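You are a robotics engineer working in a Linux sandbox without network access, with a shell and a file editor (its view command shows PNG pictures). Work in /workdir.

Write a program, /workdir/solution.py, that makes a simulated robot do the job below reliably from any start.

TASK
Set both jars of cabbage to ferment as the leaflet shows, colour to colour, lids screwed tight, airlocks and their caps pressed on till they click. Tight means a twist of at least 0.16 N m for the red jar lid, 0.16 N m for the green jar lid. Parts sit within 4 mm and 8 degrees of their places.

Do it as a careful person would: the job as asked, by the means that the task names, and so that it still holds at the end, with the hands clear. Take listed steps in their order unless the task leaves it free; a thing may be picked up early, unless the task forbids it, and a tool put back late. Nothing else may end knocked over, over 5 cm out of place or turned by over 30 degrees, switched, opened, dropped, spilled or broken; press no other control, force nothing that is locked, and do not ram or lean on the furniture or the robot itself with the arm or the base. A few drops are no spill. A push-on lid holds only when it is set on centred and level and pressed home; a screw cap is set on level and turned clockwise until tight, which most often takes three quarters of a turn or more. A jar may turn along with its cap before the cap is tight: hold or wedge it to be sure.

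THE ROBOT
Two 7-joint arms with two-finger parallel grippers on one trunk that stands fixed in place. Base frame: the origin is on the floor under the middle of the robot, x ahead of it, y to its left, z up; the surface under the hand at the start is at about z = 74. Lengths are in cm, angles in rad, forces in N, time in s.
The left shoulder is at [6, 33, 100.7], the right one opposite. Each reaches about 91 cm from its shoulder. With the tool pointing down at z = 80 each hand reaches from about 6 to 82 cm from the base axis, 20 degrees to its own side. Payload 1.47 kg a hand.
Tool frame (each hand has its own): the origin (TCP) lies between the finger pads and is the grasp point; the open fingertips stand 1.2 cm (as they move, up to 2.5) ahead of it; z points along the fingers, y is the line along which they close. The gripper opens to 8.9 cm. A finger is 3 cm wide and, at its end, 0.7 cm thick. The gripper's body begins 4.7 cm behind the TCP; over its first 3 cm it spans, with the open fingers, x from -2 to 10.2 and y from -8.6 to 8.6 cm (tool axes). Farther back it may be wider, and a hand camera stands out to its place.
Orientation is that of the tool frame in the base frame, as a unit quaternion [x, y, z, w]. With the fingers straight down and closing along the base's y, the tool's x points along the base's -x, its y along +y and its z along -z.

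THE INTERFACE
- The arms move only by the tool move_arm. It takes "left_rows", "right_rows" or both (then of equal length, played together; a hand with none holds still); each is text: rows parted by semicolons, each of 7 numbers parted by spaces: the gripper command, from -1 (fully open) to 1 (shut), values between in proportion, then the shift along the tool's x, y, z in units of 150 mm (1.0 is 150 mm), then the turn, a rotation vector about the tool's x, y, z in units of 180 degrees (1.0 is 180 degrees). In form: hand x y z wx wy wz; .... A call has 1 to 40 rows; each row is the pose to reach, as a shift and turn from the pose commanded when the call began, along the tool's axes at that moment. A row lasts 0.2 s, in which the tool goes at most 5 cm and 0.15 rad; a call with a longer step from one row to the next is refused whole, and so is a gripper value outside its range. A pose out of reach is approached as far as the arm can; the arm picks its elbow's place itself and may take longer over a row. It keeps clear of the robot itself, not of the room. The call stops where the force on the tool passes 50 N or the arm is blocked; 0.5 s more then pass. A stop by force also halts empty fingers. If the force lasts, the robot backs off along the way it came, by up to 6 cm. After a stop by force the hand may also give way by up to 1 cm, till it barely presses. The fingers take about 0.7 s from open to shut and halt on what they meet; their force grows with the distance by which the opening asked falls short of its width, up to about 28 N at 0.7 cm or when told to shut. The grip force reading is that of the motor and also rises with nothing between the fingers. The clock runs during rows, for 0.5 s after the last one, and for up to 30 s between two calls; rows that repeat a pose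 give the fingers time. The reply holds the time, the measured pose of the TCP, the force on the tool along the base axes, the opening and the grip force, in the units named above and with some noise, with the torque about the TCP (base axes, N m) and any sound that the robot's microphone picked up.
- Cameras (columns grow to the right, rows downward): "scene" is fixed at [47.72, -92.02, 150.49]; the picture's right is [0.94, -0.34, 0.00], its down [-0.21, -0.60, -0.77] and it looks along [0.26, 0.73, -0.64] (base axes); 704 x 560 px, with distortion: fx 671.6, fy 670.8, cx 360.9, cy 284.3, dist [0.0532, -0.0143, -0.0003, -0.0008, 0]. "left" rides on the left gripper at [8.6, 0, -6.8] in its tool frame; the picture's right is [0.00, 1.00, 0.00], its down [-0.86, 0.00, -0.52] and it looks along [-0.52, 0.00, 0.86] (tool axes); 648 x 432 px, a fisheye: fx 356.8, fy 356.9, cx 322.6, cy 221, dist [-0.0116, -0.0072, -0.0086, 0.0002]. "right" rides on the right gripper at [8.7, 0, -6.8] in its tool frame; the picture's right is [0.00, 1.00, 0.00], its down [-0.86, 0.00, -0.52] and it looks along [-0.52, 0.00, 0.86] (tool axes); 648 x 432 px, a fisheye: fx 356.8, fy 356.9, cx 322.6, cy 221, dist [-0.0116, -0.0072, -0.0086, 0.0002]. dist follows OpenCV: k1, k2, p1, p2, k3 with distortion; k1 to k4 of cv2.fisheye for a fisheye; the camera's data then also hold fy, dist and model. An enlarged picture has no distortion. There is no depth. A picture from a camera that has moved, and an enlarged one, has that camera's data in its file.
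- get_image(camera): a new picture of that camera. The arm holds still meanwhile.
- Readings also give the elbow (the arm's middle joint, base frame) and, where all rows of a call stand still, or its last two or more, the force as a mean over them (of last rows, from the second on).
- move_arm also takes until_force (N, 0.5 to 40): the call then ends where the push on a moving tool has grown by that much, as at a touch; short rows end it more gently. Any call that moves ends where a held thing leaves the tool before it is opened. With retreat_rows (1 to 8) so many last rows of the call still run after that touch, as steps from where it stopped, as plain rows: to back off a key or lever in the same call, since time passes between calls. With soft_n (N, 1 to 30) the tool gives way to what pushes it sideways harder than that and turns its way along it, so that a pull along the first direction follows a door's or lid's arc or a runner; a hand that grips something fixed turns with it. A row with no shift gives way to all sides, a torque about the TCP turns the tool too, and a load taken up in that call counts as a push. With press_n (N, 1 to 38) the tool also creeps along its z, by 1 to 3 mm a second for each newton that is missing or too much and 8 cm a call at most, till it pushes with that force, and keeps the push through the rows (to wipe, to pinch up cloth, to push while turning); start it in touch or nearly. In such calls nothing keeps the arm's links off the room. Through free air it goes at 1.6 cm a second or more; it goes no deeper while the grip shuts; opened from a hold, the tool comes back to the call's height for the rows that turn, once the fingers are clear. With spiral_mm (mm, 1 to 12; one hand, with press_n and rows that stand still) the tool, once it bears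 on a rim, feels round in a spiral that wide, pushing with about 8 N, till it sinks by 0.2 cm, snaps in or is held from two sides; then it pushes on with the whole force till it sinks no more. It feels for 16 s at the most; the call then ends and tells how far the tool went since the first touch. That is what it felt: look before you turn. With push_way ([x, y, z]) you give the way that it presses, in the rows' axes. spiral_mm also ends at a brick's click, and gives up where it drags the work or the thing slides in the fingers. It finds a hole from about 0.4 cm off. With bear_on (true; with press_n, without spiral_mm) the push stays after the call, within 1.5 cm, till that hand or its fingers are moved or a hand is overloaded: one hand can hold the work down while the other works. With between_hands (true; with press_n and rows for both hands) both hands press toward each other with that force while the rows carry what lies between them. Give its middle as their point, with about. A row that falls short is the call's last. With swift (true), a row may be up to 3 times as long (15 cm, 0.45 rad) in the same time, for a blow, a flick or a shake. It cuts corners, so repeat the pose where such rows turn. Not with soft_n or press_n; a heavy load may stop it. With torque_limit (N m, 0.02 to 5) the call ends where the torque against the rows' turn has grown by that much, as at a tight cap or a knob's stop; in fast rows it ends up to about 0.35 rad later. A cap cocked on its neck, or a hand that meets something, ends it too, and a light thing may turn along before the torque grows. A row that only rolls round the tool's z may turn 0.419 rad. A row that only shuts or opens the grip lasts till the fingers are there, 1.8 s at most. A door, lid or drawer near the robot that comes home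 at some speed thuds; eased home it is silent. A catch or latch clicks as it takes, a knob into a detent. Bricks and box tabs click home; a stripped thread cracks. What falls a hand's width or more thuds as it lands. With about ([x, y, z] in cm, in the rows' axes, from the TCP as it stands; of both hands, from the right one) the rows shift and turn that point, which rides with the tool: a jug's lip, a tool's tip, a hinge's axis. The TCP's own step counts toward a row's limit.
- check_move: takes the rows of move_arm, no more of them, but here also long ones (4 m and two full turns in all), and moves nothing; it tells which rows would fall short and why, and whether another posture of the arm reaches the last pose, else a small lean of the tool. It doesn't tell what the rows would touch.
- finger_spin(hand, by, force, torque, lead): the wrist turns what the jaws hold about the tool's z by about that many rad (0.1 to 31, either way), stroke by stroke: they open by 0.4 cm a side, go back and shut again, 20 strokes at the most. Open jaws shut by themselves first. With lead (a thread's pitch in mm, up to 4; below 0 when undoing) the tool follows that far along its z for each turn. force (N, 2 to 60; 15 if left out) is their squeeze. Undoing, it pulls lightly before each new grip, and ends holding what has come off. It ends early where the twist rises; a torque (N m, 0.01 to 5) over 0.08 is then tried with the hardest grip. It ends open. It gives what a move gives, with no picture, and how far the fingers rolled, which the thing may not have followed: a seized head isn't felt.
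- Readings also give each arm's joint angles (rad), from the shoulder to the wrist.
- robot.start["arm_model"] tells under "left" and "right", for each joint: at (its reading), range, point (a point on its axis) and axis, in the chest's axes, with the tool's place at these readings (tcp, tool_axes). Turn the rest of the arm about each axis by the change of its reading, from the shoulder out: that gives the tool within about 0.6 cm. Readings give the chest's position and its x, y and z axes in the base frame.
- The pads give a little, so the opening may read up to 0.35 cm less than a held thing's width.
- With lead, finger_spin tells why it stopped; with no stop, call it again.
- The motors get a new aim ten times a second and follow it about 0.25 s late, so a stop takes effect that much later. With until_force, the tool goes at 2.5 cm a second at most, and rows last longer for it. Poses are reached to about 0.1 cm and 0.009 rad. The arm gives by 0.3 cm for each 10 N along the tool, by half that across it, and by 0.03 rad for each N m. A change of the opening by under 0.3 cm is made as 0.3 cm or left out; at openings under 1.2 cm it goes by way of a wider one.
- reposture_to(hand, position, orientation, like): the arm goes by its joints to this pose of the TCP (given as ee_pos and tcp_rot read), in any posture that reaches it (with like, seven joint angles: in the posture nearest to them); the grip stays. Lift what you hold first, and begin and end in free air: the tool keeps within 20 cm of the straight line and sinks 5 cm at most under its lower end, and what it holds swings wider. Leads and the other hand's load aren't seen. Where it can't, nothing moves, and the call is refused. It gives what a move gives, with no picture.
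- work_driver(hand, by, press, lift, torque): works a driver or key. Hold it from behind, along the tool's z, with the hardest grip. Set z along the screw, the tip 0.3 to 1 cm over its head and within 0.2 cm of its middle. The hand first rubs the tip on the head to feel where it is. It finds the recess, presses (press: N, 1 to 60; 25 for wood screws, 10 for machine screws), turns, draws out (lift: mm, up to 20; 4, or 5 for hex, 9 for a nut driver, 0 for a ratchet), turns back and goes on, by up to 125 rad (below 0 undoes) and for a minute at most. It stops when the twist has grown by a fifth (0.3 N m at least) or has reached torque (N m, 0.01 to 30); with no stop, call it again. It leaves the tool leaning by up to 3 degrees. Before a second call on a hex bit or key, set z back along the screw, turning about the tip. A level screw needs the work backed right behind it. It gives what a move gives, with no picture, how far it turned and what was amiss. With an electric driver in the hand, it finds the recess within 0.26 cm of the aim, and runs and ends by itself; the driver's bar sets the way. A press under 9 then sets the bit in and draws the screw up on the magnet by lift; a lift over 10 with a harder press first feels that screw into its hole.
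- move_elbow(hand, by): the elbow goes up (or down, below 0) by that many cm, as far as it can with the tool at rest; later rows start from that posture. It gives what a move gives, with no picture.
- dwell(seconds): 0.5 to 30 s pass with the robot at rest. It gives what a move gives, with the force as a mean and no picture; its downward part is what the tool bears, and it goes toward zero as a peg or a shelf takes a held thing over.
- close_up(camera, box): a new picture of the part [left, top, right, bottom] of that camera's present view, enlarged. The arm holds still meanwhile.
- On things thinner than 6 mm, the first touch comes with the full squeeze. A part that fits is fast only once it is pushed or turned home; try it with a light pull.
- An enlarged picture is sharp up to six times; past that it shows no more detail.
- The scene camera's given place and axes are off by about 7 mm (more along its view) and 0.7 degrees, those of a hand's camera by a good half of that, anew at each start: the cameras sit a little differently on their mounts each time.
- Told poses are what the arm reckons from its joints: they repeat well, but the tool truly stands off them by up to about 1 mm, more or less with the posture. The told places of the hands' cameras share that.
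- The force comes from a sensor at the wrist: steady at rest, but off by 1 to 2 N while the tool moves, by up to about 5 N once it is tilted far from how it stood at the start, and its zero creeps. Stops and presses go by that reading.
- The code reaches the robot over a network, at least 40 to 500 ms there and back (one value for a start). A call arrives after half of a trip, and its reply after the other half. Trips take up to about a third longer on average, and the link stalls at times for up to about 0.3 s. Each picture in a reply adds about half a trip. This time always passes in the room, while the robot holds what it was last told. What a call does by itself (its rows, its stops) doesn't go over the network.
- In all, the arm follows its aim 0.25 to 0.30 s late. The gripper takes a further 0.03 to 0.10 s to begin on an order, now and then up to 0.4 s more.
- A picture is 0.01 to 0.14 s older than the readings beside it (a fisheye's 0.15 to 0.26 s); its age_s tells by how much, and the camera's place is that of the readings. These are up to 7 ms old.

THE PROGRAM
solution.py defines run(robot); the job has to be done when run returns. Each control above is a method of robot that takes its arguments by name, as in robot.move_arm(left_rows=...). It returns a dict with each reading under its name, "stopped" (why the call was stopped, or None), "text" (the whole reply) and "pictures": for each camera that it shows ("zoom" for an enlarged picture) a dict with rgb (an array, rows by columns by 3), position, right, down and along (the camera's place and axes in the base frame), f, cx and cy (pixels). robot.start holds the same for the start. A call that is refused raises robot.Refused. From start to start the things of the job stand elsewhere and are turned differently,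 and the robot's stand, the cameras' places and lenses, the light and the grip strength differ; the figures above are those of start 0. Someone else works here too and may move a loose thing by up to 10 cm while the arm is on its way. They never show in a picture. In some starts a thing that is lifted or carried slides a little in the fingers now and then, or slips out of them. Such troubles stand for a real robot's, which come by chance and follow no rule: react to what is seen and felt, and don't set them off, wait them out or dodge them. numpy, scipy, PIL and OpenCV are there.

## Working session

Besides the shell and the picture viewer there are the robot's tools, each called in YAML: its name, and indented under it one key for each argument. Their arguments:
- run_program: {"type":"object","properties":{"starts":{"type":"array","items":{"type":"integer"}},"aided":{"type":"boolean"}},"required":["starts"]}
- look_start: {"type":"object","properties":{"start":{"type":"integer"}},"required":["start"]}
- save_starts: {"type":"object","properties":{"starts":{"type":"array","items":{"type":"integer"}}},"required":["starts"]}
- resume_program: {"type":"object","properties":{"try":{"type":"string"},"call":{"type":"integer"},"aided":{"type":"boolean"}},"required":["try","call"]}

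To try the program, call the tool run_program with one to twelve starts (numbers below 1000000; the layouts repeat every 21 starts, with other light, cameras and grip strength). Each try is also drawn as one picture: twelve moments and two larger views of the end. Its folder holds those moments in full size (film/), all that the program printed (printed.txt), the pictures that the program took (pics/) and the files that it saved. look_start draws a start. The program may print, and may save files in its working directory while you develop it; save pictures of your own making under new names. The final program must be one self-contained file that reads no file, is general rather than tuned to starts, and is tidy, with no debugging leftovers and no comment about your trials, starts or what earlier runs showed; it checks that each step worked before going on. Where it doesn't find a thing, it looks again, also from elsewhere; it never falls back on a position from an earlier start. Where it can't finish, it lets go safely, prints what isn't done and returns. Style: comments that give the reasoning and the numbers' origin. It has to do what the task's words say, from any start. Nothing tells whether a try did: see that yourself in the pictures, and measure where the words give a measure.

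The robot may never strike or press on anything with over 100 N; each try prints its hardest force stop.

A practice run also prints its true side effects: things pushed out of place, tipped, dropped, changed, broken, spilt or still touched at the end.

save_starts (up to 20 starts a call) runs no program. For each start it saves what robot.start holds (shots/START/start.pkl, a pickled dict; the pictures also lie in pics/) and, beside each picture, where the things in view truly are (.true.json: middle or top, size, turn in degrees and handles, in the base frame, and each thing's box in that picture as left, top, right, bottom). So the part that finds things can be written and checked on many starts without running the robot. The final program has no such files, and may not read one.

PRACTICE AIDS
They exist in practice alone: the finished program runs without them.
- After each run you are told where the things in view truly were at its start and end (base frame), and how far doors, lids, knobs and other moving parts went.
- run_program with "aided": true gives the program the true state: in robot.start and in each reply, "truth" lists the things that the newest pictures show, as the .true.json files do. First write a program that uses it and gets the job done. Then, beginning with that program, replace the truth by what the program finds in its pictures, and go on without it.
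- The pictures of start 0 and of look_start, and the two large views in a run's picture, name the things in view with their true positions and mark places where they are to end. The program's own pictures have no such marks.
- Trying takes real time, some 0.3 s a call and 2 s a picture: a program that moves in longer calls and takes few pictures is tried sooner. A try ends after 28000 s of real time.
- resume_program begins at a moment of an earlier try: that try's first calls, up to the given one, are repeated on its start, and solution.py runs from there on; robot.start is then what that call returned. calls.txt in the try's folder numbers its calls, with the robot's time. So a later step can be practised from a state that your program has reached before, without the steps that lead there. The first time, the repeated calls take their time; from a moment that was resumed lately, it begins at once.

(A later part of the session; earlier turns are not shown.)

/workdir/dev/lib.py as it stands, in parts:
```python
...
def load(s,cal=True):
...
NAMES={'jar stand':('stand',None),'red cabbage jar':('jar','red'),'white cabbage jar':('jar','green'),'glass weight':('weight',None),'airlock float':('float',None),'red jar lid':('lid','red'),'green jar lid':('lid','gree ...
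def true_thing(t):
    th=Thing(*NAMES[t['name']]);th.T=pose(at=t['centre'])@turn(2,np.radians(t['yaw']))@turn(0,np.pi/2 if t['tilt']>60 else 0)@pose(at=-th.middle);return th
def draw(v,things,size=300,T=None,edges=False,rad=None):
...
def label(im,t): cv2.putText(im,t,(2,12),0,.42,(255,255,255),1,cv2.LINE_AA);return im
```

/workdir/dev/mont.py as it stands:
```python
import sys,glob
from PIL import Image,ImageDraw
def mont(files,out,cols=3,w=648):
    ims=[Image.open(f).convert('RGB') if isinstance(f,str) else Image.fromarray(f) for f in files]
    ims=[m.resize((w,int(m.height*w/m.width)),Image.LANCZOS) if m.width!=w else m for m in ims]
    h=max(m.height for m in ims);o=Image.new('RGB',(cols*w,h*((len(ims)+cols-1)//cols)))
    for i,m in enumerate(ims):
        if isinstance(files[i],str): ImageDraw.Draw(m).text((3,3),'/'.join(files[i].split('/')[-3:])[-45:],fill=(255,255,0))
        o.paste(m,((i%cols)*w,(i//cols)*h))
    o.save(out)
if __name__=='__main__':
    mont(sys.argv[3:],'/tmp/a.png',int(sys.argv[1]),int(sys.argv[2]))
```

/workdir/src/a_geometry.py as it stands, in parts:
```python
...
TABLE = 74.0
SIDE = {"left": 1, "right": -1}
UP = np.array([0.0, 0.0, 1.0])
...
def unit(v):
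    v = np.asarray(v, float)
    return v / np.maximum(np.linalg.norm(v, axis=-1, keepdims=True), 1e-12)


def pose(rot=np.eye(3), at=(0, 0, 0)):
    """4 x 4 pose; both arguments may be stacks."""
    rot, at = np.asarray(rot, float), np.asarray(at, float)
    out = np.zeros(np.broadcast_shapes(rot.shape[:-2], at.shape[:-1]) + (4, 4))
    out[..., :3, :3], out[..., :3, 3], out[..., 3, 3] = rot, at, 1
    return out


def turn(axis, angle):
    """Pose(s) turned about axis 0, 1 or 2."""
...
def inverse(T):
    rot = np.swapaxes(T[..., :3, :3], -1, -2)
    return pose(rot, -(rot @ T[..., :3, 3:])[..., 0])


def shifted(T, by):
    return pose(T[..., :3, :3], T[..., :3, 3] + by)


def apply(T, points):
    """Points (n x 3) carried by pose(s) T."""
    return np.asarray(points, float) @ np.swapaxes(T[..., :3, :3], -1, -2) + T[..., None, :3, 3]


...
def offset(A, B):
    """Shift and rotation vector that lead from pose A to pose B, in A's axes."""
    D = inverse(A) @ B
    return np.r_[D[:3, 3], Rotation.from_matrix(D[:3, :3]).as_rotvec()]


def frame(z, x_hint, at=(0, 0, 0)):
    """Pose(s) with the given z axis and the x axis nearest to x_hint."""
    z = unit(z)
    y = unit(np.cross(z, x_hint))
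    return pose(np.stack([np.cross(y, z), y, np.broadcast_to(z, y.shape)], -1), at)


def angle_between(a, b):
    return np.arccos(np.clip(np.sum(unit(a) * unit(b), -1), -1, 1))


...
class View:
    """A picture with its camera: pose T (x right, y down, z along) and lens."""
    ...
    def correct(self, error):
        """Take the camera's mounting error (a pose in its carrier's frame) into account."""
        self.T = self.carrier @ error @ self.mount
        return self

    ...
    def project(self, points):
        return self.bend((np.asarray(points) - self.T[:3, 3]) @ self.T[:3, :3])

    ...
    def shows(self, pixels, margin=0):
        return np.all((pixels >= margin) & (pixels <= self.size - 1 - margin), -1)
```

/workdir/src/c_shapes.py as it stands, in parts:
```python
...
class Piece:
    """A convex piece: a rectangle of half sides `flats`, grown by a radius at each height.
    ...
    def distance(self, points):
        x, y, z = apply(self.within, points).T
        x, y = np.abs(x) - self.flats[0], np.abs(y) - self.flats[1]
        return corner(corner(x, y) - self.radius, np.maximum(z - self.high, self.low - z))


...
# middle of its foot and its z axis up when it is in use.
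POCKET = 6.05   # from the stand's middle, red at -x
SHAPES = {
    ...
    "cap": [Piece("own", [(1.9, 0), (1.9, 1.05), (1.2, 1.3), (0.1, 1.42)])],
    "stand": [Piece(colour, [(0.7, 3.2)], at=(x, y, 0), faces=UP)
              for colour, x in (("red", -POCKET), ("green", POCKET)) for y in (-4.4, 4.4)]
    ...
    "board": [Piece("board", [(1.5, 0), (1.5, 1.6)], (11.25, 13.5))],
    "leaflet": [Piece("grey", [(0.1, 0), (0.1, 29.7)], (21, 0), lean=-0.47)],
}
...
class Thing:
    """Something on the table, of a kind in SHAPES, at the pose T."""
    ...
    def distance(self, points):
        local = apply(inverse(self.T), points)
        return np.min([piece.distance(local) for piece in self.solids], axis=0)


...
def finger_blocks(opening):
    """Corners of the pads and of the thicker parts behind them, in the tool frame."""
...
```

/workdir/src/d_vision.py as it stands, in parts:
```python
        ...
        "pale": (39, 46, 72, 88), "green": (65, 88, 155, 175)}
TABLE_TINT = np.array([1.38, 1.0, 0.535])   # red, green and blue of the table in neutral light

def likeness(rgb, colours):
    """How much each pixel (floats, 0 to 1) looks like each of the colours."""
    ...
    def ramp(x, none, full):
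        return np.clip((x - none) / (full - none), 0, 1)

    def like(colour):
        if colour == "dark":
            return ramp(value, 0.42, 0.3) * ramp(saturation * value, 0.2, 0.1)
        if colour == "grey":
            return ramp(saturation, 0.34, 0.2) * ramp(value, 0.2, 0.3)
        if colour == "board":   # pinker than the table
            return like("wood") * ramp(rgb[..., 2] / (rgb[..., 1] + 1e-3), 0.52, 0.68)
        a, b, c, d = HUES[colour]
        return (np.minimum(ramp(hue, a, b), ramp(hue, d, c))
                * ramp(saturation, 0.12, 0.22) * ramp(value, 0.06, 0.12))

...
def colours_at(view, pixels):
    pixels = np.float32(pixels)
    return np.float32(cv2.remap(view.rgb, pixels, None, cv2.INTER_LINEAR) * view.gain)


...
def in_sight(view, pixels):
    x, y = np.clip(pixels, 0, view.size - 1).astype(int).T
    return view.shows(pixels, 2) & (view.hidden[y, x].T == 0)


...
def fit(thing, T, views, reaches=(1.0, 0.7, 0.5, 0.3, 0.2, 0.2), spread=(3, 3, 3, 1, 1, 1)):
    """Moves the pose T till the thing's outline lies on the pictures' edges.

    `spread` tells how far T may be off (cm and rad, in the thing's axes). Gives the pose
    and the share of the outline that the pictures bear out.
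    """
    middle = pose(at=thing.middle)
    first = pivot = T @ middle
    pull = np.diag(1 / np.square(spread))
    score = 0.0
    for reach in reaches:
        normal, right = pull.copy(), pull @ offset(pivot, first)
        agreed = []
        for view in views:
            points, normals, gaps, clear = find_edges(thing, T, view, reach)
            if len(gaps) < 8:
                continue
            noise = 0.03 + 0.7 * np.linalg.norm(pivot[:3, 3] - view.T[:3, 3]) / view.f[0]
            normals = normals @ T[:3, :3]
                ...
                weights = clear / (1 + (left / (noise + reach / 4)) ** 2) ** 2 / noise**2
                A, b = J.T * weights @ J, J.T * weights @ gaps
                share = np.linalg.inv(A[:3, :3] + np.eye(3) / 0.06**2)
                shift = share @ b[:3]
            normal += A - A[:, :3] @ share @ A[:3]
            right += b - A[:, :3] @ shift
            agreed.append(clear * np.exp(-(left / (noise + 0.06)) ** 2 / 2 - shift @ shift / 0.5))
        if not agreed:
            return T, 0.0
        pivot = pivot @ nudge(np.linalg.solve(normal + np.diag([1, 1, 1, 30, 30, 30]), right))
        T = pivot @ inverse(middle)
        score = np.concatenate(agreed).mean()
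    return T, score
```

```bash
cd /workdir && python3 - <<'E'
s=open('src/c_shapes.py').read()
a=s.index("POCKET = ");b=s.index('    "stand":')
s=s[:a]+'''POCKET = 6.2   # from the stand's middle, red at -x
SHAPES = {
    "jar": [Piece("cabbage", [(1.04, 0.6), (1.04, 10.1)], (1.67, 1.67)),
            Piece(None, [(1.5, 0), (1.5, 11.0)], (1.5, 1.5)),
            Piece(None, [(2.65, 11.0), (2.65, 13.7)])]
           + [Piece(colour, [(0, low), (0, high)], (1.9, 0), (0, 3 * s, 0), faces=(0, s, 0))
              for colour, low, high in (("grey", 4.5, 7.0), ("own", 7.0, 7.5)) for s in (1, -1)],
    "weight": [Piece("grey", [(2.09, 0), (2.19, 0.1), (2.19, 1.06), (2.09, 1.16)]),
               Piece("grey", [(0.1, 1.16), (0.1, 3.0), (0.01, 3.1)], (1.15, 0.26), faces=UP)],
    "lid": [Piece("own", [(2.98, 0.02), (2.98, 1.72), (2.88, 1.82)]),
            Piece("dark", [(0.95, 1.8), (0.95, 2.52), (0.85, 2.62)], faces=UP)],
    "airlock": [Piece("own", [(0.78, 1.1), (1.6, 1.7), (1.58, 7.08)]),
                Piece("own", [(0.29, 0), (0.42, 0.2), (0.42, 1.1)], faces=-UP)],
    "float": [Piece("grey", [(1.085, 0.03), (1.085, 3.77), (0.1, 3.9)])],
    "cap": [Piece("own", [(1.9, 0), (1.91, 1.3), (0.1, 1.44)])],
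'''+s[b:]
open('src/c_shapes.py','w').write(s)
E
cat > src/e_search.py <<'E'


# ------------------------------------------------------------------ search

class Votes:
    """For each cell of the space over the table, how many pictures show each colour there."""
    CELL = 0.75
    LOW = np.array([33.0, -90.0, TABLE + 0.2])
    SHAPE = (104, 224, 18)   # as far as the hands reach, as high as a jar on a board
    COLOURS = ("red", "green", "purple", "pale", "grey", "board", "wood")

    def __init__(self, views):
        cells = np.moveaxis(np.indices(self.SHAPE, np.float32), 0, -1)
        self.points = (self.LOW + self.CELL * cells).reshape(self.SHAPE[0], -1, 3)
        total = np.zeros(self.points.shape[:2] + (len(self.COLOURS) + 1,), np.float32)
        for view in views:
            like = likeness(np.float32(view.rgb * view.gain), self.COLOURS)
            like = np.dstack([like, np.ones_like(view.hidden)]) * (view.hidden == 0)[..., None]
            total += cv2.remap(like, np.float32(view.project(self.points)), None, cv2.INTER_NEAREST)
        self.points, total = self.points.reshape(-1, 3), total.reshape(-1, total.shape[-1])
        self.seen = total[:, -1].copy()
        self.share = {colour: total[:, i] / np.maximum(self.seen, 2)
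                      for i, colour in enumerate(self.COLOURS)}

    def guesses(self, thing, allowed, count):
        """The likeliest poses: the thing's colour within it, and none of it all round."""
        marks = [m for m in thing.marks if m[0].solid and m[1] in self.share] or thing.marks
        first, colour = marks[0]
        rng = np.random.default_rng(0)
        inside = [np.mean(rng.choice(piece.points, (60 // len(marks), 2)), 1) for piece, _ in marks]
        anchor = first.points.mean(0)
        cells = np.flatnonzero(allowed & (self.share[colour] > 0.3))
        if thing.kind in FIXTURES:
            cells = cells[np.abs(self.points[cells, 2] - TABLE - min(anchor[2], 6)) < self.CELL / 2]
            anchor *= min(1, 6 / anchor[2]) 
            inside = [p * [1, *[min(1, 12 / p[:, 2].max())] * 2] for p in inside]
        if len(cells) == 0:
            return []
        strides = np.array([self.SHAPE[1] * self.SHAPE[2], self.SHAPE[2], 1])

        def mean(colour, points):
            steps = np.round(points / self.CELL).astype(int) @ strides
            return self.share[colour].take(cells[:, None] + steps, mode="clip").mean(1)

        turns = [R @ pose(at=-anchor) for R in RESTING[thing.kind]]
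        scores = []
        for R in turns:
            body = apply(R, np.vstack(inside))
            around = rng.choice(body, 400) + (1.3 + thing.radius / 6) * unit(
                rng.normal(size=(400, 3)) * [1, 1, 0])
            gap = np.min([piece.distance(apply(inverse(R), around)) for piece, _ in marks], 0)
            scores.append(np.mean([mean(c, apply(R, p)) for (_, c), p in zip(marks, inside)], 0)
                          - mean(colour, around[gap > 1.0][:40]))
        best, score = np.argmax(scores, 0), np.max(scores, 0)
        found = []
        while len(found) < count and score.max() > 0.2:
            i = np.argmax(score)
            found.append(shifted(turns[best[i]], self.points[cells[i]]))
            near = np.linalg.norm((self.points[cells] - self.points[cells[i]])[:, :2], axis=1)
            score[near < 1 + thing.radius * 0.6] = 0
        return found

    def clutter(self):
        """Cells through which no picture shows wood."""
        return self.points[(self.share["wood"] < 0.12) & (self.seen >= 2)]


def headings(count, span=np.pi, lying=False):
    return list(turn(2, np.arange(count) * span / count) @ turn(0, np.pi / 2 * lying))


FIXTURES = ("stand", "board", "leaflet")   # these always stand flat on the table
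RESTING = {"stand": headings(60, 2 * np.pi), "board": headings(18),
           "leaflet": headings(36, 2 * np.pi), "jar": headings(3, np.pi / 2) + headings(12, lying=True),
           "airlock": headings(1) + headings(12, lying=True),
           "float": headings(1) + headings(6, lying=True),
           "lid": headings(1), "cap": headings(1), "weight": headings(1)}
# Turns about a part's middle that change its outline little, so that a fit may stop short of them.
LEANS = [turn(axis, angle) for axis in (0, 1) for angle in (-0.55, 0.55)]
OVER = turn(0, np.pi)
ALIKE = {"jar": [R @ S for R in headings(4) for S in (np.eye(4), OVER)], "airlock": [OVER],
         "float": [OVER] + headings(2, lying=True), "lid": LEANS + [OVER], "cap": LEANS,
         "weight": [R @ S for R in LEANS + [np.eye(4)] for S in headings(4)]}


def settle(thing, T, views):
    """The best fit near the pose T, other ways round included, and its score."""
    middle = pose(at=thing.middle)
    if thing.kind in FIXTURES:
        flat = frame(UP, T[:3, 0], [*T[:2, 3], TABLE])
        return fit(thing, flat, views, (2.5, 2.0, 1.5, 1.0, 0.6, 0.4, 0.3), (9, 9, 1e-3, 1e-4, 1e-4, 1))
    T, score = fit(thing, T, views)
    for _ in range(2):
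        trials = [fit(thing, T @ middle @ R @ inverse(middle), views, (0.9, 0.6, 0.4, 0.25, 0.2))
                  for R in ALIKE[thing.kind]]
        other, better = max(trials, key=lambda trial: trial[1])
        if better < score + 0.01:
            break
        T, score = fit(thing, other, views, (0.3, 0.2, 0.2))
    return T, score


def best_views(views, point, count=5):
    """The views that show the point largest."""
    showing = [v for v in views if in_sight(v, v.project([point]))[0]
               and v.shows(v.project(point), 12)]
    return sorted(showing, key=lambda v: np.linalg.norm(point - v.T[:3, 3]) / v.f[0])[:count]
E
cat > dev/det.py <<'E'
exec(open('dev/lib.py').read())
ims=[]
for s in map(int,sys.argv[1:]):
    V,tr=load(s);S=[v for v in V if not v.thing];t0=time.time();vo=Votes(S);t1=time.time();row=[];al=np.ones(len(vo.points),bool)
    TT=[(true_thing(t),t) for t in tr if t['name'] in NAMES]
    for kc in dict.fromkeys(NAMES.values()):
        th=Thing(*kc);ts=[t for x,t in TT if (x.kind,x.colour)==kc];o=[]
        for T in vo.guesses(th,al,len(ts)+2):
            th.T=T;th.T,sc=settle(th,T,best_views(S,th.centre))
            t=min(ts,key=lambda t:np.linalg.norm(th.centre-t['centre'])) if ts else None
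            e=np.linalg.norm(th.centre-t['centre']) if t else 99;dt=np.degrees(angle_between(th.T[:3,2],UP))-(t['tilt'] if t else 0)
            o.append(f'{sc*100:.0f}'+('x' if e>(6 if kc[0]=='leaflet' else 2) else (f'e{e:.1f}' if e>.4 else '')+(f't{dt:.0f}' if abs(dt)>8 else '')))
        row.append((kc[1] or ' ')[0].strip()+kc[0][:2].upper()+':'+','.join(o))
    print(s,f'{t1-t0:.1f} {time.time()-t1:.1f}',*row)
E
python3 dev/det.py 0 1 2 3 4 5
```

```text
0 0.6 8.8 ST:15x,22x,11x rJA:12x,14x gJA:62x,7x,9x WE:60,67,26x,28x FL:34x,36x,96,44x rLI:90,26x,39x gLI:93e0.9t180,50x,22x rAI:80,31x,32x gAI:84,30x,22x rCA:94,62x,50x gCA:79,48x,49x BO:72,65,24x,10x LE:7x,7x,10x
1 0.5 8.0 ST:18x,14x,17x rJA:16x,9x gJA:15x,9x WE:66,40x,60,25x FL:47x,91t180,39x,32x rLI:91e0.8t178,26x,22x gLI:84e1.0t178,35x,30x rAI:25x,28x,22x gAI:87,24x,8x rCA:94,60x,35x gCA:55x,77,44x BO:77,8x,24x,11x LE:6x,5x,5x
2 0.4 7.7 ST:21x,16x,91 rJA:21e1.8t100,12x,7x gJA:18x,12x,9x WE:73,67,26x,41x FL:39x,47x,95,46x rLI:86,42x,30x gLI:93e0.9t178,45x,31x rAI:85,39x,22x gAI:83,19x,18x rCA:95,65x,63x gCA:50x,88,46x BO:76,10x,27x,16x LE:21x,8x,7x
3 0.4 7.8 ST:19x,18x,13x rJA:13x,25x gJA:44x,9x,8x WE:66,59,30x,41x FL:40x,54x,89,34x rLI:93,43x,22x gLI:93e0.9t179,32x,54x rAI:82,25x,24x gAI:86,25x,26x rCA:68x,91,43x gCA:91,48x,46x BO:27x,34x,11x,8x LE:7x,5x,5x
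4 0.4 7.9 ST:14x,22x,13x rJA:11x,12x,20x gJA:66,11x,12x WE:62,68,36x,28x FL:35x,39x,94,92 rLI:93e0.9t131,45x,28x gLI:91e1.0t179,47x,26x rAI:52e1.4,30x,22x gAI:87,25x,21x rCA:92,61x,42x gCA:87,45x,52x BO:61,36x,26x,21x LE:42e2.5,7x,14x
5 0.4 6.9 ST:17x,21x,24x rJA:14x gJA:43x,16x,14x WE:53,23x,44x,25x FL:80,37x,45x,54x rLI:92,43x,24x gLI:94e0.9t180,40x,32x rAI:78,22x,32x gAI:80,16x,11x rCA:91,68x,45x gCA:91,54x,44x BO:8x,62,8x,8x LE:8x,5x,17e2.4
```

```bash
cd /workdir && cat > /tmp/t.py <<'E'
exec(open('dev/lib.py').read())
V,tr=load(1);S=[v for v in V if not v.thing];vo=Votes(S);ims=[]
for c,k in (('red',1),('red',4),('green',4),('purple',8),('pale',7),('grey',4),('board',2),('wood',3),(None,2)):
    a=(vo.share[c] if c else vo.seen/13).reshape(vo.SHAPE)[::-1,::-1,k]
    ims.append(label(cv2.resize(np.dstack([np.uint8(a*255)]*3),None,fx=2.8,fy=2.8,interpolation=0),f'{c} {k}'))
mont(ims,'/tmp/a.png',3,627)
E
python3 /tmp/t.py
```

```text
(no output)
```

View /tmp/a.png

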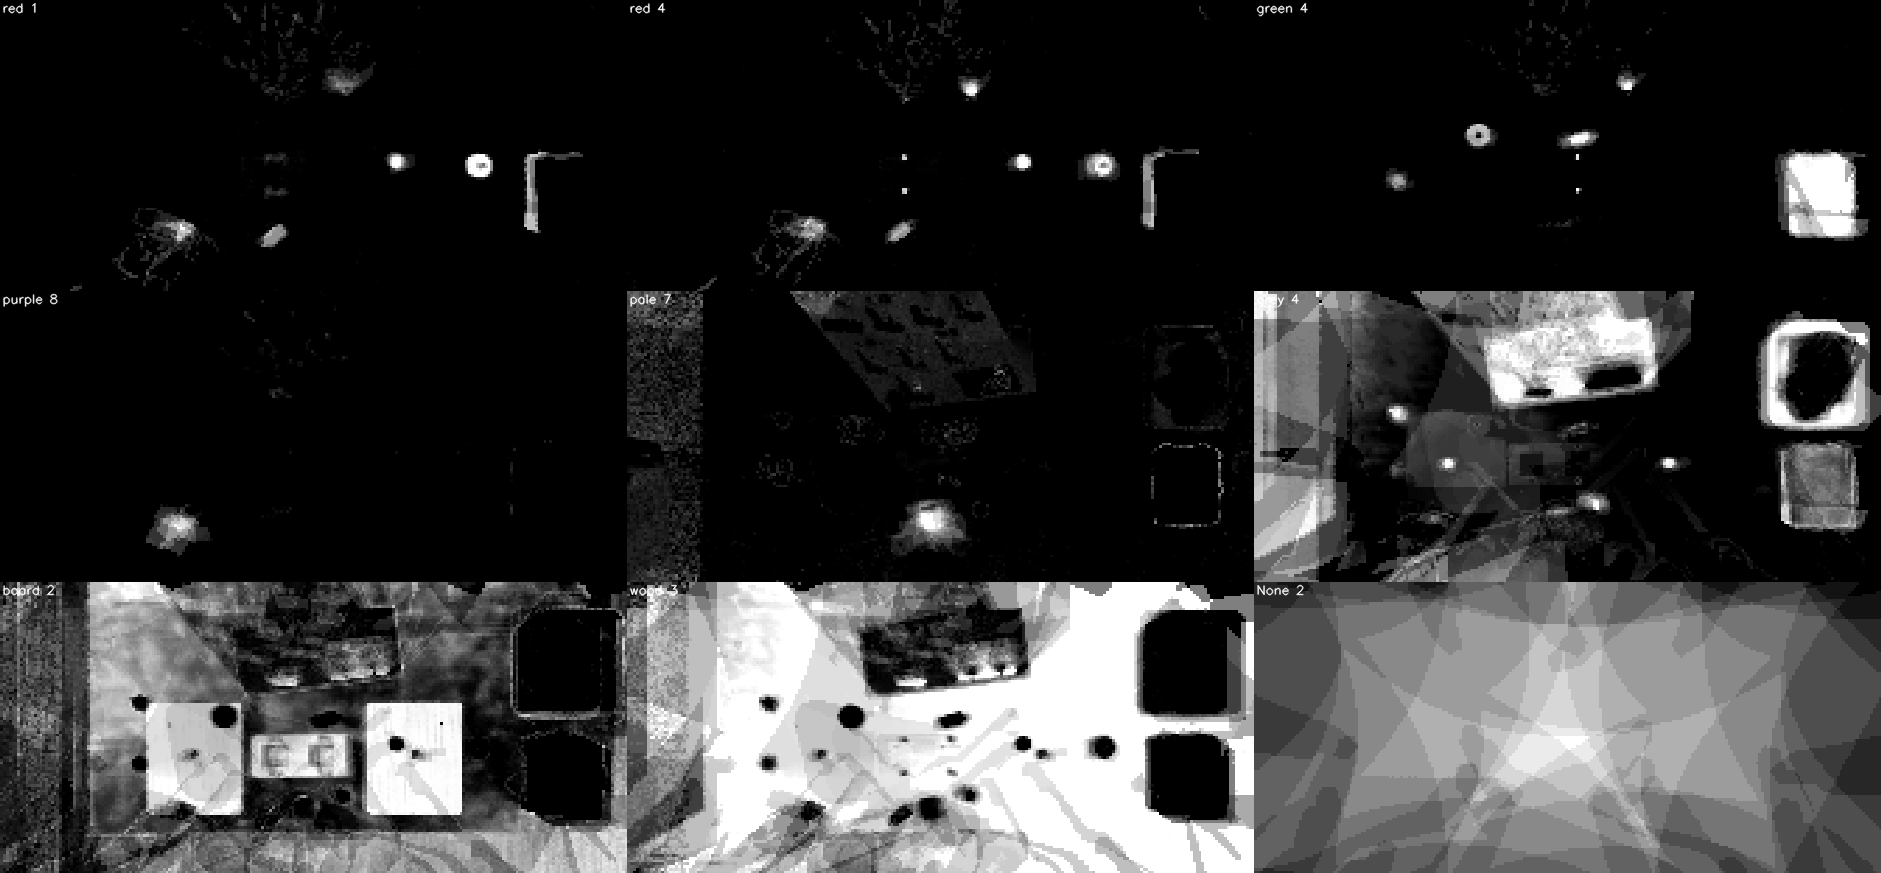

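```bash
cd /workdir && cat > /tmp/t.py <<'E'
exec(open('dev/lib.py').read())
from collections import defaultdict
D=defaultdict(list);rng=np.random.default_rng(0)
for s in range(20):
    V,tr=load(s);S=[v for v in V if not v.thing]
    for t in tr+[None]:
        if t and t['name'] not in NAMES: continue
        if t:
            th=true_thing(t);c=np.array(t['centre']);r={'jar':(1.8,1.8,2),'board':(11,11,0),'stand':(4,10,0),'lid':(2,2,.1)}.get(th.kind,(.5,.5,.5));name=str(th)
            if th.kind=='weight': c=c-[0,0,.6]
        else: c=np.array([70,-58,74]);r=(20,4,0);name='table'
        P=c+rng.uniform(-1,1,(60,3))*r
        for v in best_views(S,c,8):
            u=v.project(P);rgb=colours_at(v,u[None]);h=cv2.cvtColor(rgb,cv2.COLOR_RGB2HSV)[0];h[h[:,0]>240,0]-=360
            D[name].append(np.c_[h,rgb[0,:,2]/(rgb[0,:,1]+1e-3)][in_sight(v,u)])
for k,d in D.items():
    d=np.vstack(d);p=np.percentile(d,[5,15,50,85,95],axis=0)
    print(f'{k:14}',p[:,0].round(0),p[:,1].round(2),p[:,2].round(2),p[:,3].round(2))
E
python3 /tmp/t.py
```

```text
stand          [23. 25. 27. 29. 31.] [0.31 0.43 0.51 0.59 0.67] [0.13 0.18 0.33 0.48 0.54] [0.51 0.6  0.68 0.75 0.85]
red jar        [-42. -38. -28.  -5.  55.] [0.08 0.25 0.47 0.54 0.57] [0.2  0.25 0.33 0.45 0.66] [0.91 1.06 1.38 1.59 1.72]
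weight         [ 86. 143. 180. 194. 201.] [0.05 0.08 0.12 0.16 0.19] [0.39 0.45 0.55 0.67 0.75] [0.87 0.96 1.   1.03 1.06]
float          [ 19.  31. 104. 211. 220.] [0.01 0.02 0.04 0.13 0.2 ] [0.36 0.47 0.65 0.79 0.87] [0.86 0.92 0.99 1.02 1.04]
green jar      [49. 54. 61. 65. 76.] [0.08 0.24 0.3  0.37 0.44] [0.37 0.44 0.56 0.69 0.78] [0.59 0.64 0.7  0.76 0.93]
red lid        [-13.  -3.  -1.   3. 164.] [0.08 0.29 0.63 0.69 0.71] [0.1  0.18 0.44 0.55 0.61] [0.87 0.95 1.02 1.06 1.09]
red airlock    [-7. -3. -1.  4. 44.] [0.14 0.37 0.42 0.46 0.51] [0.37 0.43 0.51 0.65 0.73] [0.87 0.94 1.   1.03 1.06]
red cap        [-3. -2. -1.  1.  5.] [0.45 0.61 0.67 0.69 0.71] [0.36 0.42 0.51 0.59 0.64] [0.91 0.98 1.02 1.05 1.08]
green lid      [ 49. 124. 131. 148. 206.] [0.09 0.15 0.44 0.51 0.53] [0.07 0.14 0.31 0.43 0.56] [0.56 0.58 0.64 0.94 1.05]
green airlock  [110. 123. 131. 137. 143.] [0.23 0.32 0.35 0.37 0.39] [0.35 0.42 0.52 0.61 0.68] [0.62 0.68 0.71 0.75 0.84]
green cap      [106. 126. 130. 134. 140.] [0.22 0.4  0.48 0.51 0.52] [0.25 0.3  0.37 0.44 0.51] [0.56 0.58 0.6  0.68 0.89]
board          [26. 29. 31. 33. 62.] [0.11 0.36 0.45 0.48 0.5 ] [0.33 0.41 0.52 0.62 0.69] [0.65 0.67 0.7  0.79 0.99]
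leaflet        [ 13.  35.  47.  94. 209.] [0.01 0.02 0.09 0.19 0.25] [0.23 0.33 0.48 0.61 0.67] [0.79 0.84 0.94 1.   1.04]
table          [  5.  31.  34. 140. 211.] [0.04 0.25 0.6  0.65 0.68] [0.19 0.28 0.4  0.53 0.64] [0.46 0.49 0.55 0.99 1.08]
```

```bash
cd /workdir && python3 - <<'E'
s=open('src/d_vision.py').read()
a=s.index("HUES = ");b=s.index("TABLE_TINT =")
s=s[:a]+'''HUES = {"purple": (-80, -60, -14, -3), "red": (-14, -7, 11, 19), "wood": (14, 21, 39, 45),
        "pale": (41, 49, 72, 90), "green": (70, 92, 152, 168)}
'''+s[b:]
s=s.replace("ramp(value, 0.42, 0.3) * ramp(saturation * value, 0.2, 0.1)","ramp(value, 0.45, 0.32) * ramp(saturation, 0.45, 0.3)")
s=s.replace("0.52, 0.68)","0.55, 0.69)")
s=s.replace('''    and the share of the outline that the pictures bear out.''','''    and, for each point of the outline, how well the pictures bear it out (0 to 1).''')
s=s.replace("    score = 0.0\n","").replace("return T, 0.0","return T, np.zeros(1)").replace("        score = np.concatenate(agreed).mean()\n    return T, score","    return T, np.concatenate(agreed)")
open('src/d_vision.py','w').write(s)
s=open('src/c_shapes.py').read()
s=s.replace('''"leaflet": [Piece("grey", [(0.1, 0)''','''"leaflet": [Piece("grey", [(0, 0.8)], (21, 5), (0, 5, 0), faces=-UP),   # the table that it hides
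                Piece("grey", [(0.1, 0)''')
open('src/c_shapes.py','w').write(s)
s=open('src/e_search.py').read()
a=s.index("class Votes");b=s.index("def headings")
s=s[:a]+'''class Votes:
    """Maps of levels over the table: the share of the pictures that show a colour there."""
    COLOURS = ("red", "green", "purple", "pale", "grey", "board", "wood")

    def __init__(self, views):
        self.views, self.levels = views, {}

    def share(self, colour, height):
        level = round(height / 0.8)
        if level not in self.levels:
            total, seen = 0, 0
            for view in self.views:
                pixels = view.project(GRID + UP * level * 0.8)
                shown = np.float32(in_sight(view, pixels))[..., None]
                total = total + likeness(colours_at(view, pixels), self.COLOURS) * shown
                seen = seen + shown
            self.levels[level] = total / np.maximum(seen, 2)
        return self.levels[level][..., self.COLOURS.index(colour)]

    def guesses(self, thing, allowed, count):
        """The likeliest resting poses: the thing's colour within it, and none all round."""
        marks = [m for m in thing.marks if m[0].high == thing.marks[0][0].high]
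        anchor = np.mean([piece.points.mean(0) for piece, _ in marks], 0)
        reach = np.arange(-int(thing.radius / CELL) - 6, int(thing.radius / CELL) + 7) * CELL
        patch = np.stack(np.meshgrid(reach, reach, [0], indexing="ij"), -1).reshape(-1, 3)
        poses, scores = [], []
        for R in RESTING[thing.kind]:
            R = R @ pose(at=-anchor)
            patterns = {}
            for colour in {colour for _, colour in marks}:
                gap = np.min([piece.distance(apply(inverse(R), patch))
                              for piece, c in marks if c == colour], 0).reshape(len(reach), -1)
                inside, around = gap < 0.01, (gap > 0.6) & (gap < 2.4)
                patterns[colour] = inside / inside.sum() - around / around.sum()
            for support in (0,) if thing.kind in FIXTURES else (0, 1.6, 3.2):   # table, board, stand
                height = support - apply(R, thing.points)[:, 2].min()
                poses.append(shifted(R, UP * height))
                scores.append(np.min([cv2.filter2D(self.share(colour, height) ** 2, -1, pattern)
                                      for colour, pattern in patterns.items()], 0))
        best, score = np.argmax(scores, 0), np.max(scores, 0) * allowed
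        found = []
        while len(found) < count and score.max() > 0.1:
            cell = np.unravel_index(np.argmax(score), score.shape)
            found.append(shifted(poses[best[cell]], GRID[cell]))
            score[np.linalg.norm(GRID - GRID[cell], axis=-1) < 1 + thing.radius * 0.7] = 0
        return found


'''+s[b:]
s=s.replace('''search

class Votes''','''search

CELL = 0.5
GRID = np.stack(np.meshgrid(np.arange(34, 108, CELL), np.arange(-90, 76, CELL), [TABLE],
                            indexing="ij"), -1)[:, :, 0]   # the table, as far as the hands reach


class Votes''')
a=s.index("        return fit(thing, flat");b=s.index("def best_views")
s=s[:a]+'''        T, agreed = fit(thing, flat, views, (2, 1.5, 1, 0.6, 0.4, 0.3), (9, 9, 1e-3, 1e-4, 1e-4, 1))
        return T, agreed.mean()

    def merit(trial):   # a pose that accounts for a further mark beats one that hides it
        return np.sum(trial[1] - 0.35)

    best = fit(thing, T, views)
    for _ in range(2):
        other = max((fit(thing, best[0] @ middle @ R @ inverse(middle), views, (0.9, 0.6, 0.3, 0.2))
                     for R in ALIKE[thing.kind]), key=merit)
        other = fit(thing, other[0], views, (0.3, 0.2, 0.2))
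        if merit(other) < merit(best) + 1:
            break
        best = other
    return best[0], best[1].mean()


'''+s[b:]
open('src/e_search.py','w').write(s)
E
sed -i 's/al=np.ones(len(vo.points),bool)/al=1/' dev/det.py; export OMP_NUM_THREADS=1 OPENBLAS_NUM_THREADS=1; (python3 dev/det.py 0 1 2 3 4 5 6 7 8 9 >/tmp/o1 & python3 dev/det.py 10 11 12 13 14 15 16 17 18 19 > /tmp/o2; wait); cat /tmp/o1 /tmp/o2
```

```text
0 0.0 7.8 ST:94,11x,14x rJA:47 gJA:70,15x,19x WE:60,67,19x,25x FL:96,40x,86,42x rLI:82,28x,40x gLI:88,51x,27x rAI:39x,25x,78 gAI:83,29x,37x rCA:93,63x,48x gCA:34x,78,52x BO:74,68,13x,10x LE:0x,12e2.3,6x
1 0.0 7.2 ST:86,10x,25x rJA:48,9x gJA:59 WE:66,60,19x,27x FL:92,38x,42x,88 rLI:87,28x,24x gLI:48x,31x,35x rAI:44x,23x,27x gAI:69,20x,28x rCA:94,61x,39x gCA:50x,75,37x BO:81,74,27x,11x LE:7e2.7,7x,3x
2 0.0 6.9 ST:92,22x,32x rJA:42,14x gJA:23e1.9,19x,9x WE:66,74,37x,24x FL:48x,38x,95,41x rLI:78,40x,30x gLI:84,49x,17x rAI:39x,84,29x gAI:81,23x,26x rCA:94,70x,46x gCA:87,35x,40x BO:78,66,12x,26x LE:9x,0x,9e3.1
3 0.0 7.8 ST:91,29x,26x rJA:11x,23x gJA:48 WE:66,60,24x,32x FL:79,88,40x,35x rLI:89,44x,28x gLI:84,24x,33x rAI:83,33x,42x gAI:41x,29x,39x rCA:66x,53x,91 gCA:91,40x,40x BO:75,65,12x,24x LE:8x,9x,16x
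4 0.0 7.4 ST:94,16x,16x rJA:17x gJA:12x,24x,25x WE:62,68,25x,22x FL:37x,93,40x,94 rLI:89,47x,24x gLI:84,45x,24x rAI:37x,75,24x gAI:84,22x,26x rCA:92,45x,60x gCA:85,41x,44x BO:62,77,21x,22x LE:0x,14e5.2,8x
5 0.0 6.7 ST:14x,94,15x rJA:39 gJA:55,10x,20x WE:60,23x,28x,22x FL:39x,80,41x,36x rLI:86,42x,58x gLI:83,35x,28x rAI:18x,76,25x gAI:52e1.4,29x,29x rCA:68x,90,67x gCA:34x,89,54x BO:58,66,19x,18x LE:0x,10x,10x
6 0.0 7.3 ST:94,12x,12x rJA:50,11x gJA:65 WE:66,58,36x,26x FL:40x,86,87,40x rLI:88,42x,32x gLI:82,45x,29x rAI:43x,76,31x gAI:61e1.7,19x,22x rCA:93,42x,63x gCA:55x,93,54x BO:79,63,27x,23x LE:4x,15x,5x
7 0.0 7.1 ST:89,10x,30x rJA:46,6x gJA:52 WE:62,34e0.4t24,34x,28x FL:73,35x,83,29x rLI:86,45x,16x gLI:73,33x,28x rAI:27x,26x,30x gAI:85,26x,38x rCA:93,61x,45x gCA:75,48x,40x BO:56,71,19x,28x LE:10x,7x,10x
8 0.0 7.2 ST:91,14x,27x rJA:53,15x gJA:43 WE:66,71,34x,43x FL:85,92,45x,42x rLI:90,52x,50x gLI:83,51x,28x rAI:85,33x,25x gAI:43x,79e1.6,29x rCA:83,62x,50x gCA:90,52x,36x BO:73,59,23x,14x LE:10e2.3,5x,7x
9 0.0 6.9 ST:95,10x,8x rJA:17x gJA:50 WE:73,76,22x,33x FL:84,95,52x,45x rLI:84,46x,27x gLI:76,28x,49x rAI:28x,59e1.6,23x gAI:29x,65,26x rCA:96,42x,52x gCA:84t24,57x,65x BO:78,79,28x,21x LE:9x,9e1.2,19x
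10 0.0 8.2 ST:94,14x,31x rJA:22x,40e0.7,10x gJA:58 WE:65,58,19x,26x FL:93,41x,93,32x rLI:87,28x,42x gLI:86,31x,32x rAI:29x,21x,77 gAI:39x,69e1.5t-11,25x rCA:90,45x,67x gCA:92,49x,42x BO:59,63,12x,18x LE:13x,13x,12x
11 0.0 8.3 ST:96,19x,21x rJA:47x,25x,28x gJA:25x,25x,64e0.4 WE:68,63,33x,43x FL:43x,96,43x,39x rLI:92,39x,51x gLI:70x,79,22x rAI:53e1.6,10x,27x gAI:93,30x,37x rCA:28x,61x,94 gCA:55x,80t18,59x BO:56,73,16x,22x LE:9x,9x,0x
12 0.0 7.5 ST:93,28x,12x rJA:26e1.4,14x gJA:73,9x WE:71,78,0x,25x FL:89,44x,41x,87 rLI:86,42x,43x gLI:83,21x,28x rAI:90,33x,35x gAI:46x,10x,23x rCA:62x,82,42x gCA:91,56x,28x BO:73,77,30x,5x LE:11x,9x,19x
13 0.0 8.6 ST:94,15x,27x rJA:53x,32x,17x gJA:61,5x,26x WE:60,58,20x,27x FL:88,38x,83,42x rLI:88,29x,44x gLI:85,25x,29x rAI:38x,26x,25x gAI:61e1.5,27x,20x rCA:93,62x,40x gCA:89,42x,51x BO:73,54,16x,13x LE:8x,0x,23x
14 0.0 7.8 ST:92,10x,11x rJA:41 gJA:60,12x,19x WE:61,60,36x,24x FL:41x,92,78,44x rLI:89,38x,25x gLI:42x,25x,76 rAI:33x,31x,55e1.4 gAI:82,31x,25x rCA:84,47x,66x gCA:47x,92,49x BO:74,46,18x,25x LE:16x,17x,11
15 0.0 6.7 ST:95,31x,9x rJA:46 gJA:18x,34x WE:67,59,17x,35x FL:94,83,38x,34x rLI:92,40x,25x gLI:84,30x,48x rAI:42x,76,36x gAI:82,29x,27x rCA:95,36x,73x gCA:93,43x,49x BO:68,71,12x,7x LE:14e3.6,0x,10x
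16 0.0 7.5 ST:95,34x,15x rJA:20e1.8,29x,8x gJA:72,14x,17x WE:58,59,34x,8x FL:94,35x,36x,41x rLI:82,53x,39x gLI:90,40x,46x rAI:36x,38x,28x gAI:85,25x,27x rCA:71x,62x,84 gCA:45x,39x,44x BO:76,68,13x,11x LE:14e2.4,0x,9x
17 0.0 7.0 ST:95,15x,15x rJA:25e1.2t21,14x gJA:68,30x WE:57,70,16x,26x FL:36x,91,41x,94 rLI:91,47x,54x gLI:82,48x,17x rAI:69e1.6,29x,29x gAI:71,28x,19x rCA:93,70x,52x gCA:48x,41x,51x BO:75,66,12x,11x LE:7x,9e4.9,28x
18 0.0 7.2 ST:96,15x,11x rJA:28e1.1t17,25x gJA:67,26x,12x WE:65,59,29x,36x FL:94,37x,40x,92 rLI:92,29x,52x gLI:81,49x,27x rAI:46x,27x,24x gAI:57e1.3,27x,23x rCA:94,66x,61x gCA:48x,87,54x BO:81,77,13x,23x LE:6x,9e3.1,30x
19 0.0 7.2 ST:93,17x,16x rJA:49,29x gJA:53 WE:60,82,24x,29x FL:40x,86,41x,87 rLI:82,49x,26x gLI:41x,38x,26x rAI:31x,79,27x gAI:56e1.6,43x,36x rCA:73,67x,43x gCA:30x,85,58x BO:71,50,10x,25x LE:14e3.3,19x,21x
```

```bash
cd /workdir && cat > dev/show.py <<'E'
exec(open('dev/lib.py').read())
ims=[]
for a in sys.argv[1:]:
    s,n=a.split(':');V,tr=load(int(s));S=[v for v in V if not v.thing]
    k=int(n[-1]) if n[-1].isdigit() else 0;t=[t for t in tr if t['name'].endswith(n.rstrip('01'))][k];th=true_thing(t);c=np.array(t['centre']);vs=best_views(S,c,6)
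    if th.kind=='leaflet': T=th.T
    else: T,sc=max([settle(th,pose(at=c)@turn(2,k*np.pi/2)@pose(at=-c)@th.T,vs) for k in range(2)],key=lambda r:r[1]);print(a,sc,apply(T,[th.middle])[0]-c)
    th.T=T;ims+=[label(draw(v,th,320,edges=True),a) for v in vs]+[np.zeros((320,320,3),np.uint8)]*(6-len(vs))
mont(ims,'/tmp/a.png',6,320)
E
python3 dev/show.py "3:red cabbage jar" "9:red cabbage jar" "12:red cabbage jar" "4:white cabbage jar" "1:leaflet"
```

```text
3:red cabbage jar 0.5667249532033001 [-0.12  -0.121  0.07 ]
9:red cabbage jar 0.5441260550958157 [-0.025 -0.061  0.073]
12:red cabbage jar 0.5122287322736295 [0.041 0.003 0.064]
4:white cabbage jar 0.6358044693795734 [ 0.115 -0.021  0.132]
```

View /tmp/a.png

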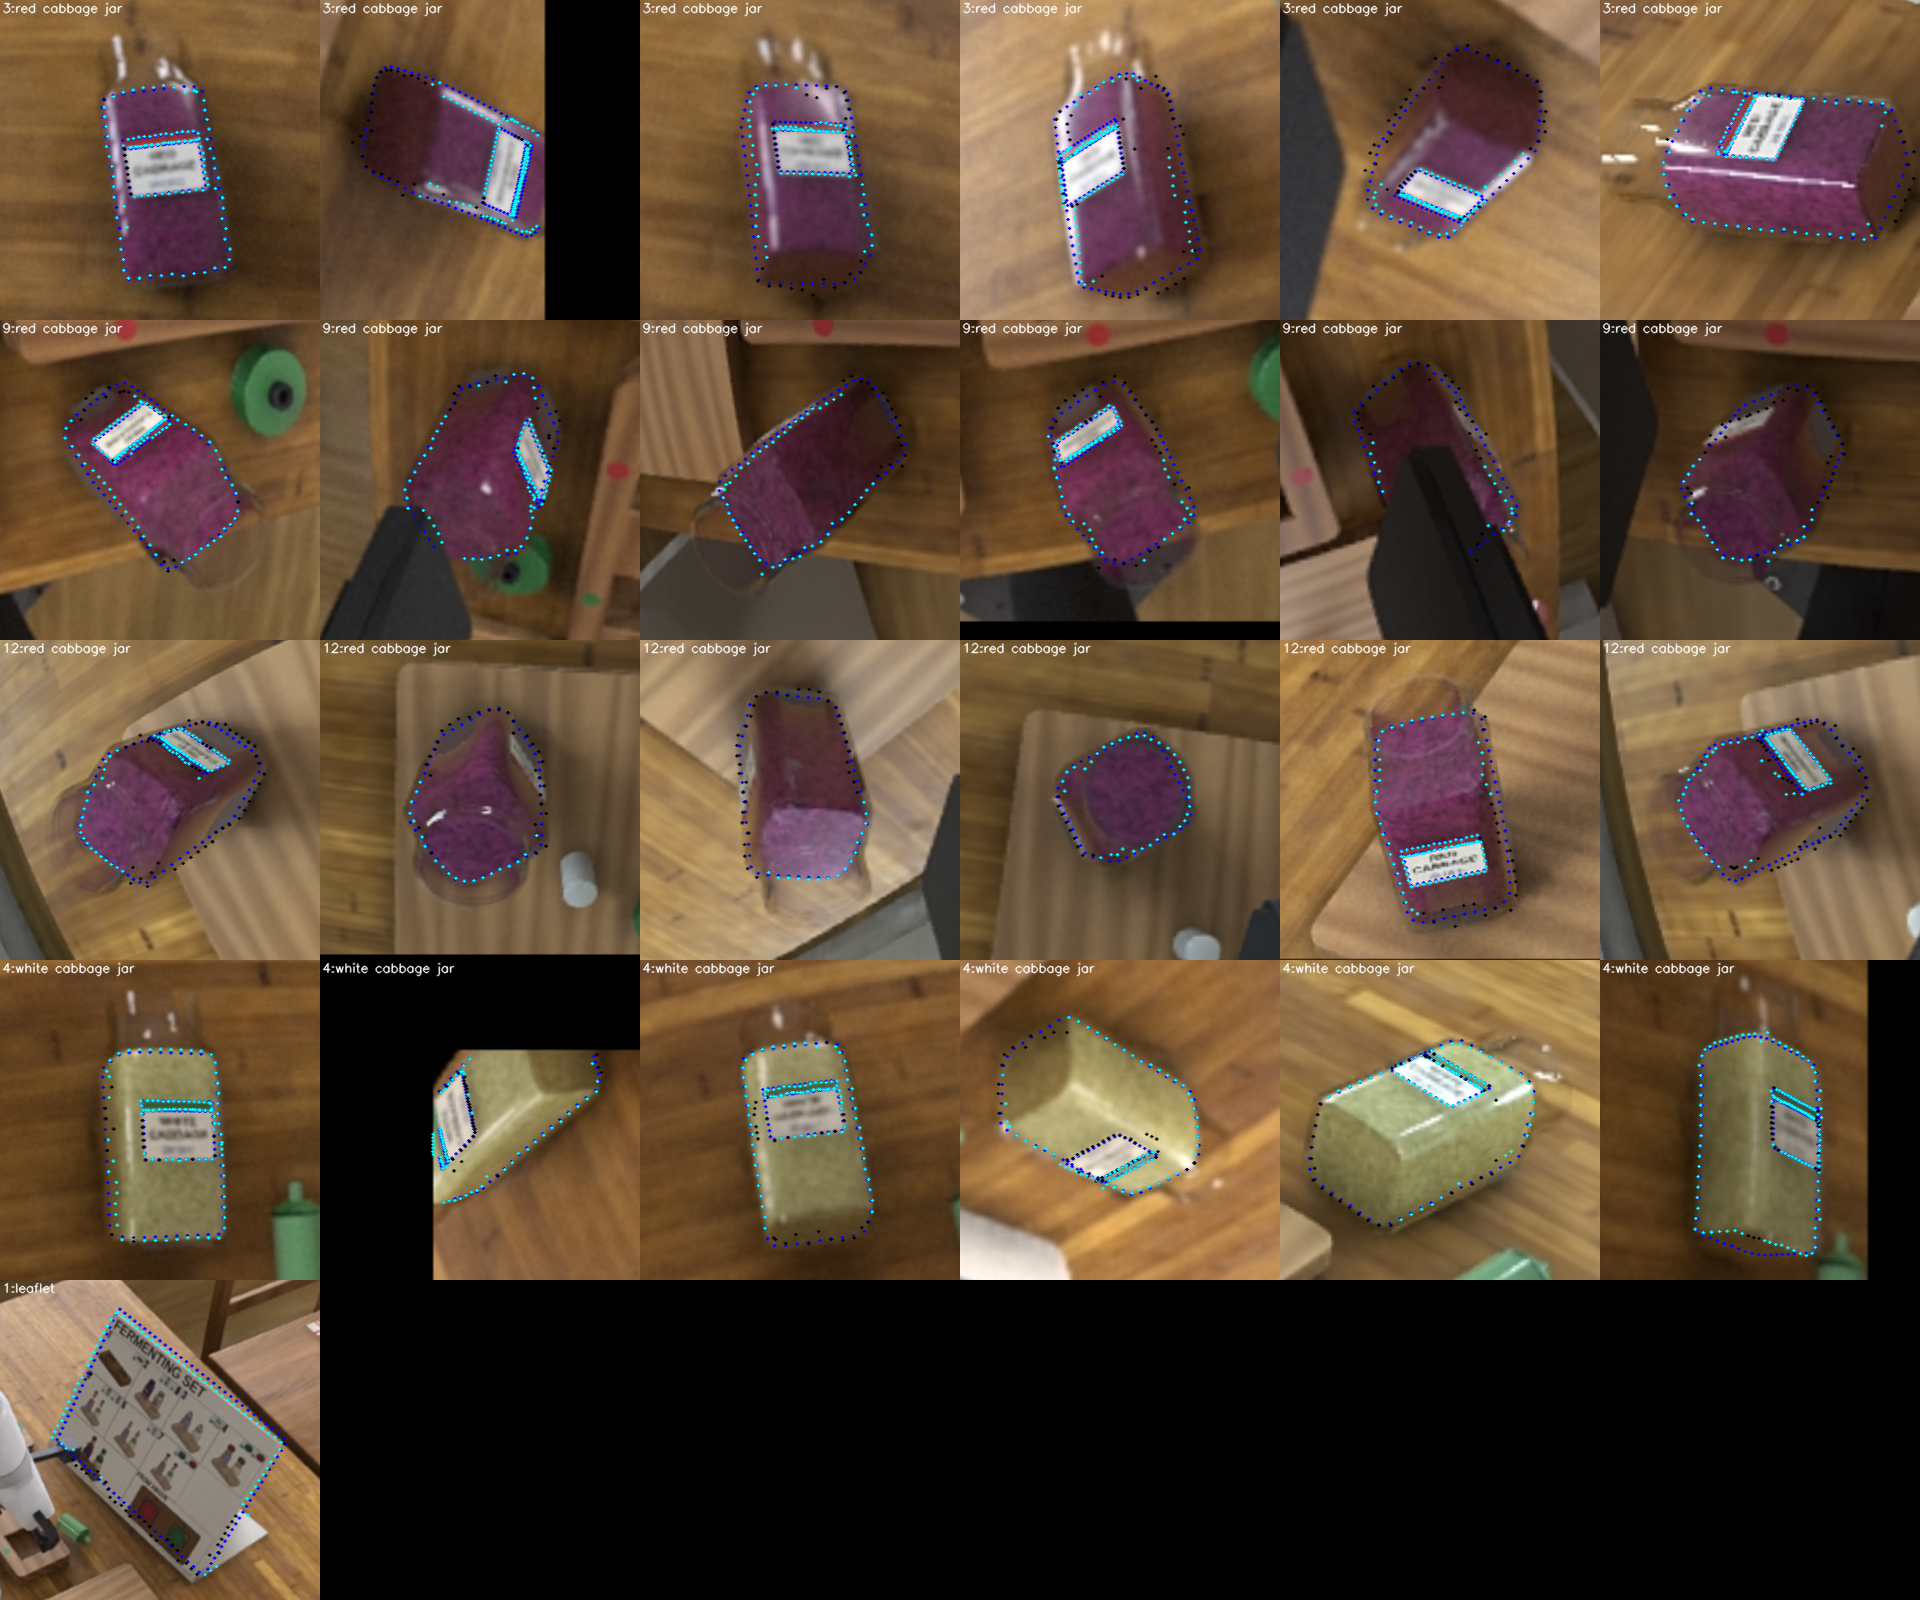

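```bash
cd /workdir && cat > /tmp/t.py <<'E'
exec(open('dev/lib.py').read())
ims=[]
def ov(v,w):
    im=cv2.resize(np.uint8(255*(v.rgb/255.)**.6),None,fx=1.5,fy=1.5)
    for b in finger_blocks(w)[:4]:
        for i in range(8):
            for j in (1,2,4):
                if i&j==0: cv2.polylines(im,[np.int32(v.project(apply(v.carrier,np.linspace(b[i],b[i+j],6)))*1.5+.75)],False,(255,255,0))
    return im[300:]
for s in (9,3):
    V,tr=load(s)
    for cam in SIDE: ims.append(ov([v for v in V if v.camera==cam][1],8.88))
E=pickle.load(open('data/18.cal','rb'));out=pickle.load(open('runs/011_start18/hand.pkl','rb'))
for k in(0,2): ims.append(ov(View(out[k][1],'left',out[k][3]).correct(E['left']),out[k][4]))
mont(ims,'/tmp/a.png',2,972)
from scipy.optimize import minimize
L=[]
for s in range(0,20,3):
    V,tr=load(s);t=[t for t in tr if 'leaflet' in t['name']][0];L.append(([v for v in V if not v.thing],pose(at=[*t['centre'][:2],74])@turn(2,np.radians(t['yaw']))@pose(at=[0,-9.65,0])))
for lean in(.44,.49,.52,.56,.6):
    SHAPES['leaflet'][1]=Piece('grey',[(.1,0),(.1,26.4/np.cos(lean))],(20.9,0),lean=-lean);th=Thing('leaflet');R=[settle(th,T,S) for S,T in L]
    print(lean,np.round([r[1] for r in R],2),np.mean([offset(l[1],r[0]) for l,r in zip(L,R)],0))
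E
python3 /tmp/t.py
```

```text
0.44 [0.52 0.48 0.47 0.49 0.5  0.49 0.5 ] [-0.022  0.27   0.    -0.     0.    -0.002]
0.49 [0.6  0.58 0.6  0.6  0.61 0.61 0.6 ] [-0.003  0.239  0.    -0.     0.    -0.002]
0.52 [0.65 0.62 0.65 0.67 0.66 0.67 0.67] [-0.039  0.206  0.     0.    -0.    -0.003]
0.56 [0.51 0.43 0.46 0.46 0.48 0.47 0.48] [-0.006  0.222  0.    -0.     0.    -0.002]
0.6 [0.46 0.39 0.41 0.4  0.41 0.41 0.43] [-0.008  0.231  0.    -0.     0.    -0.002]
```

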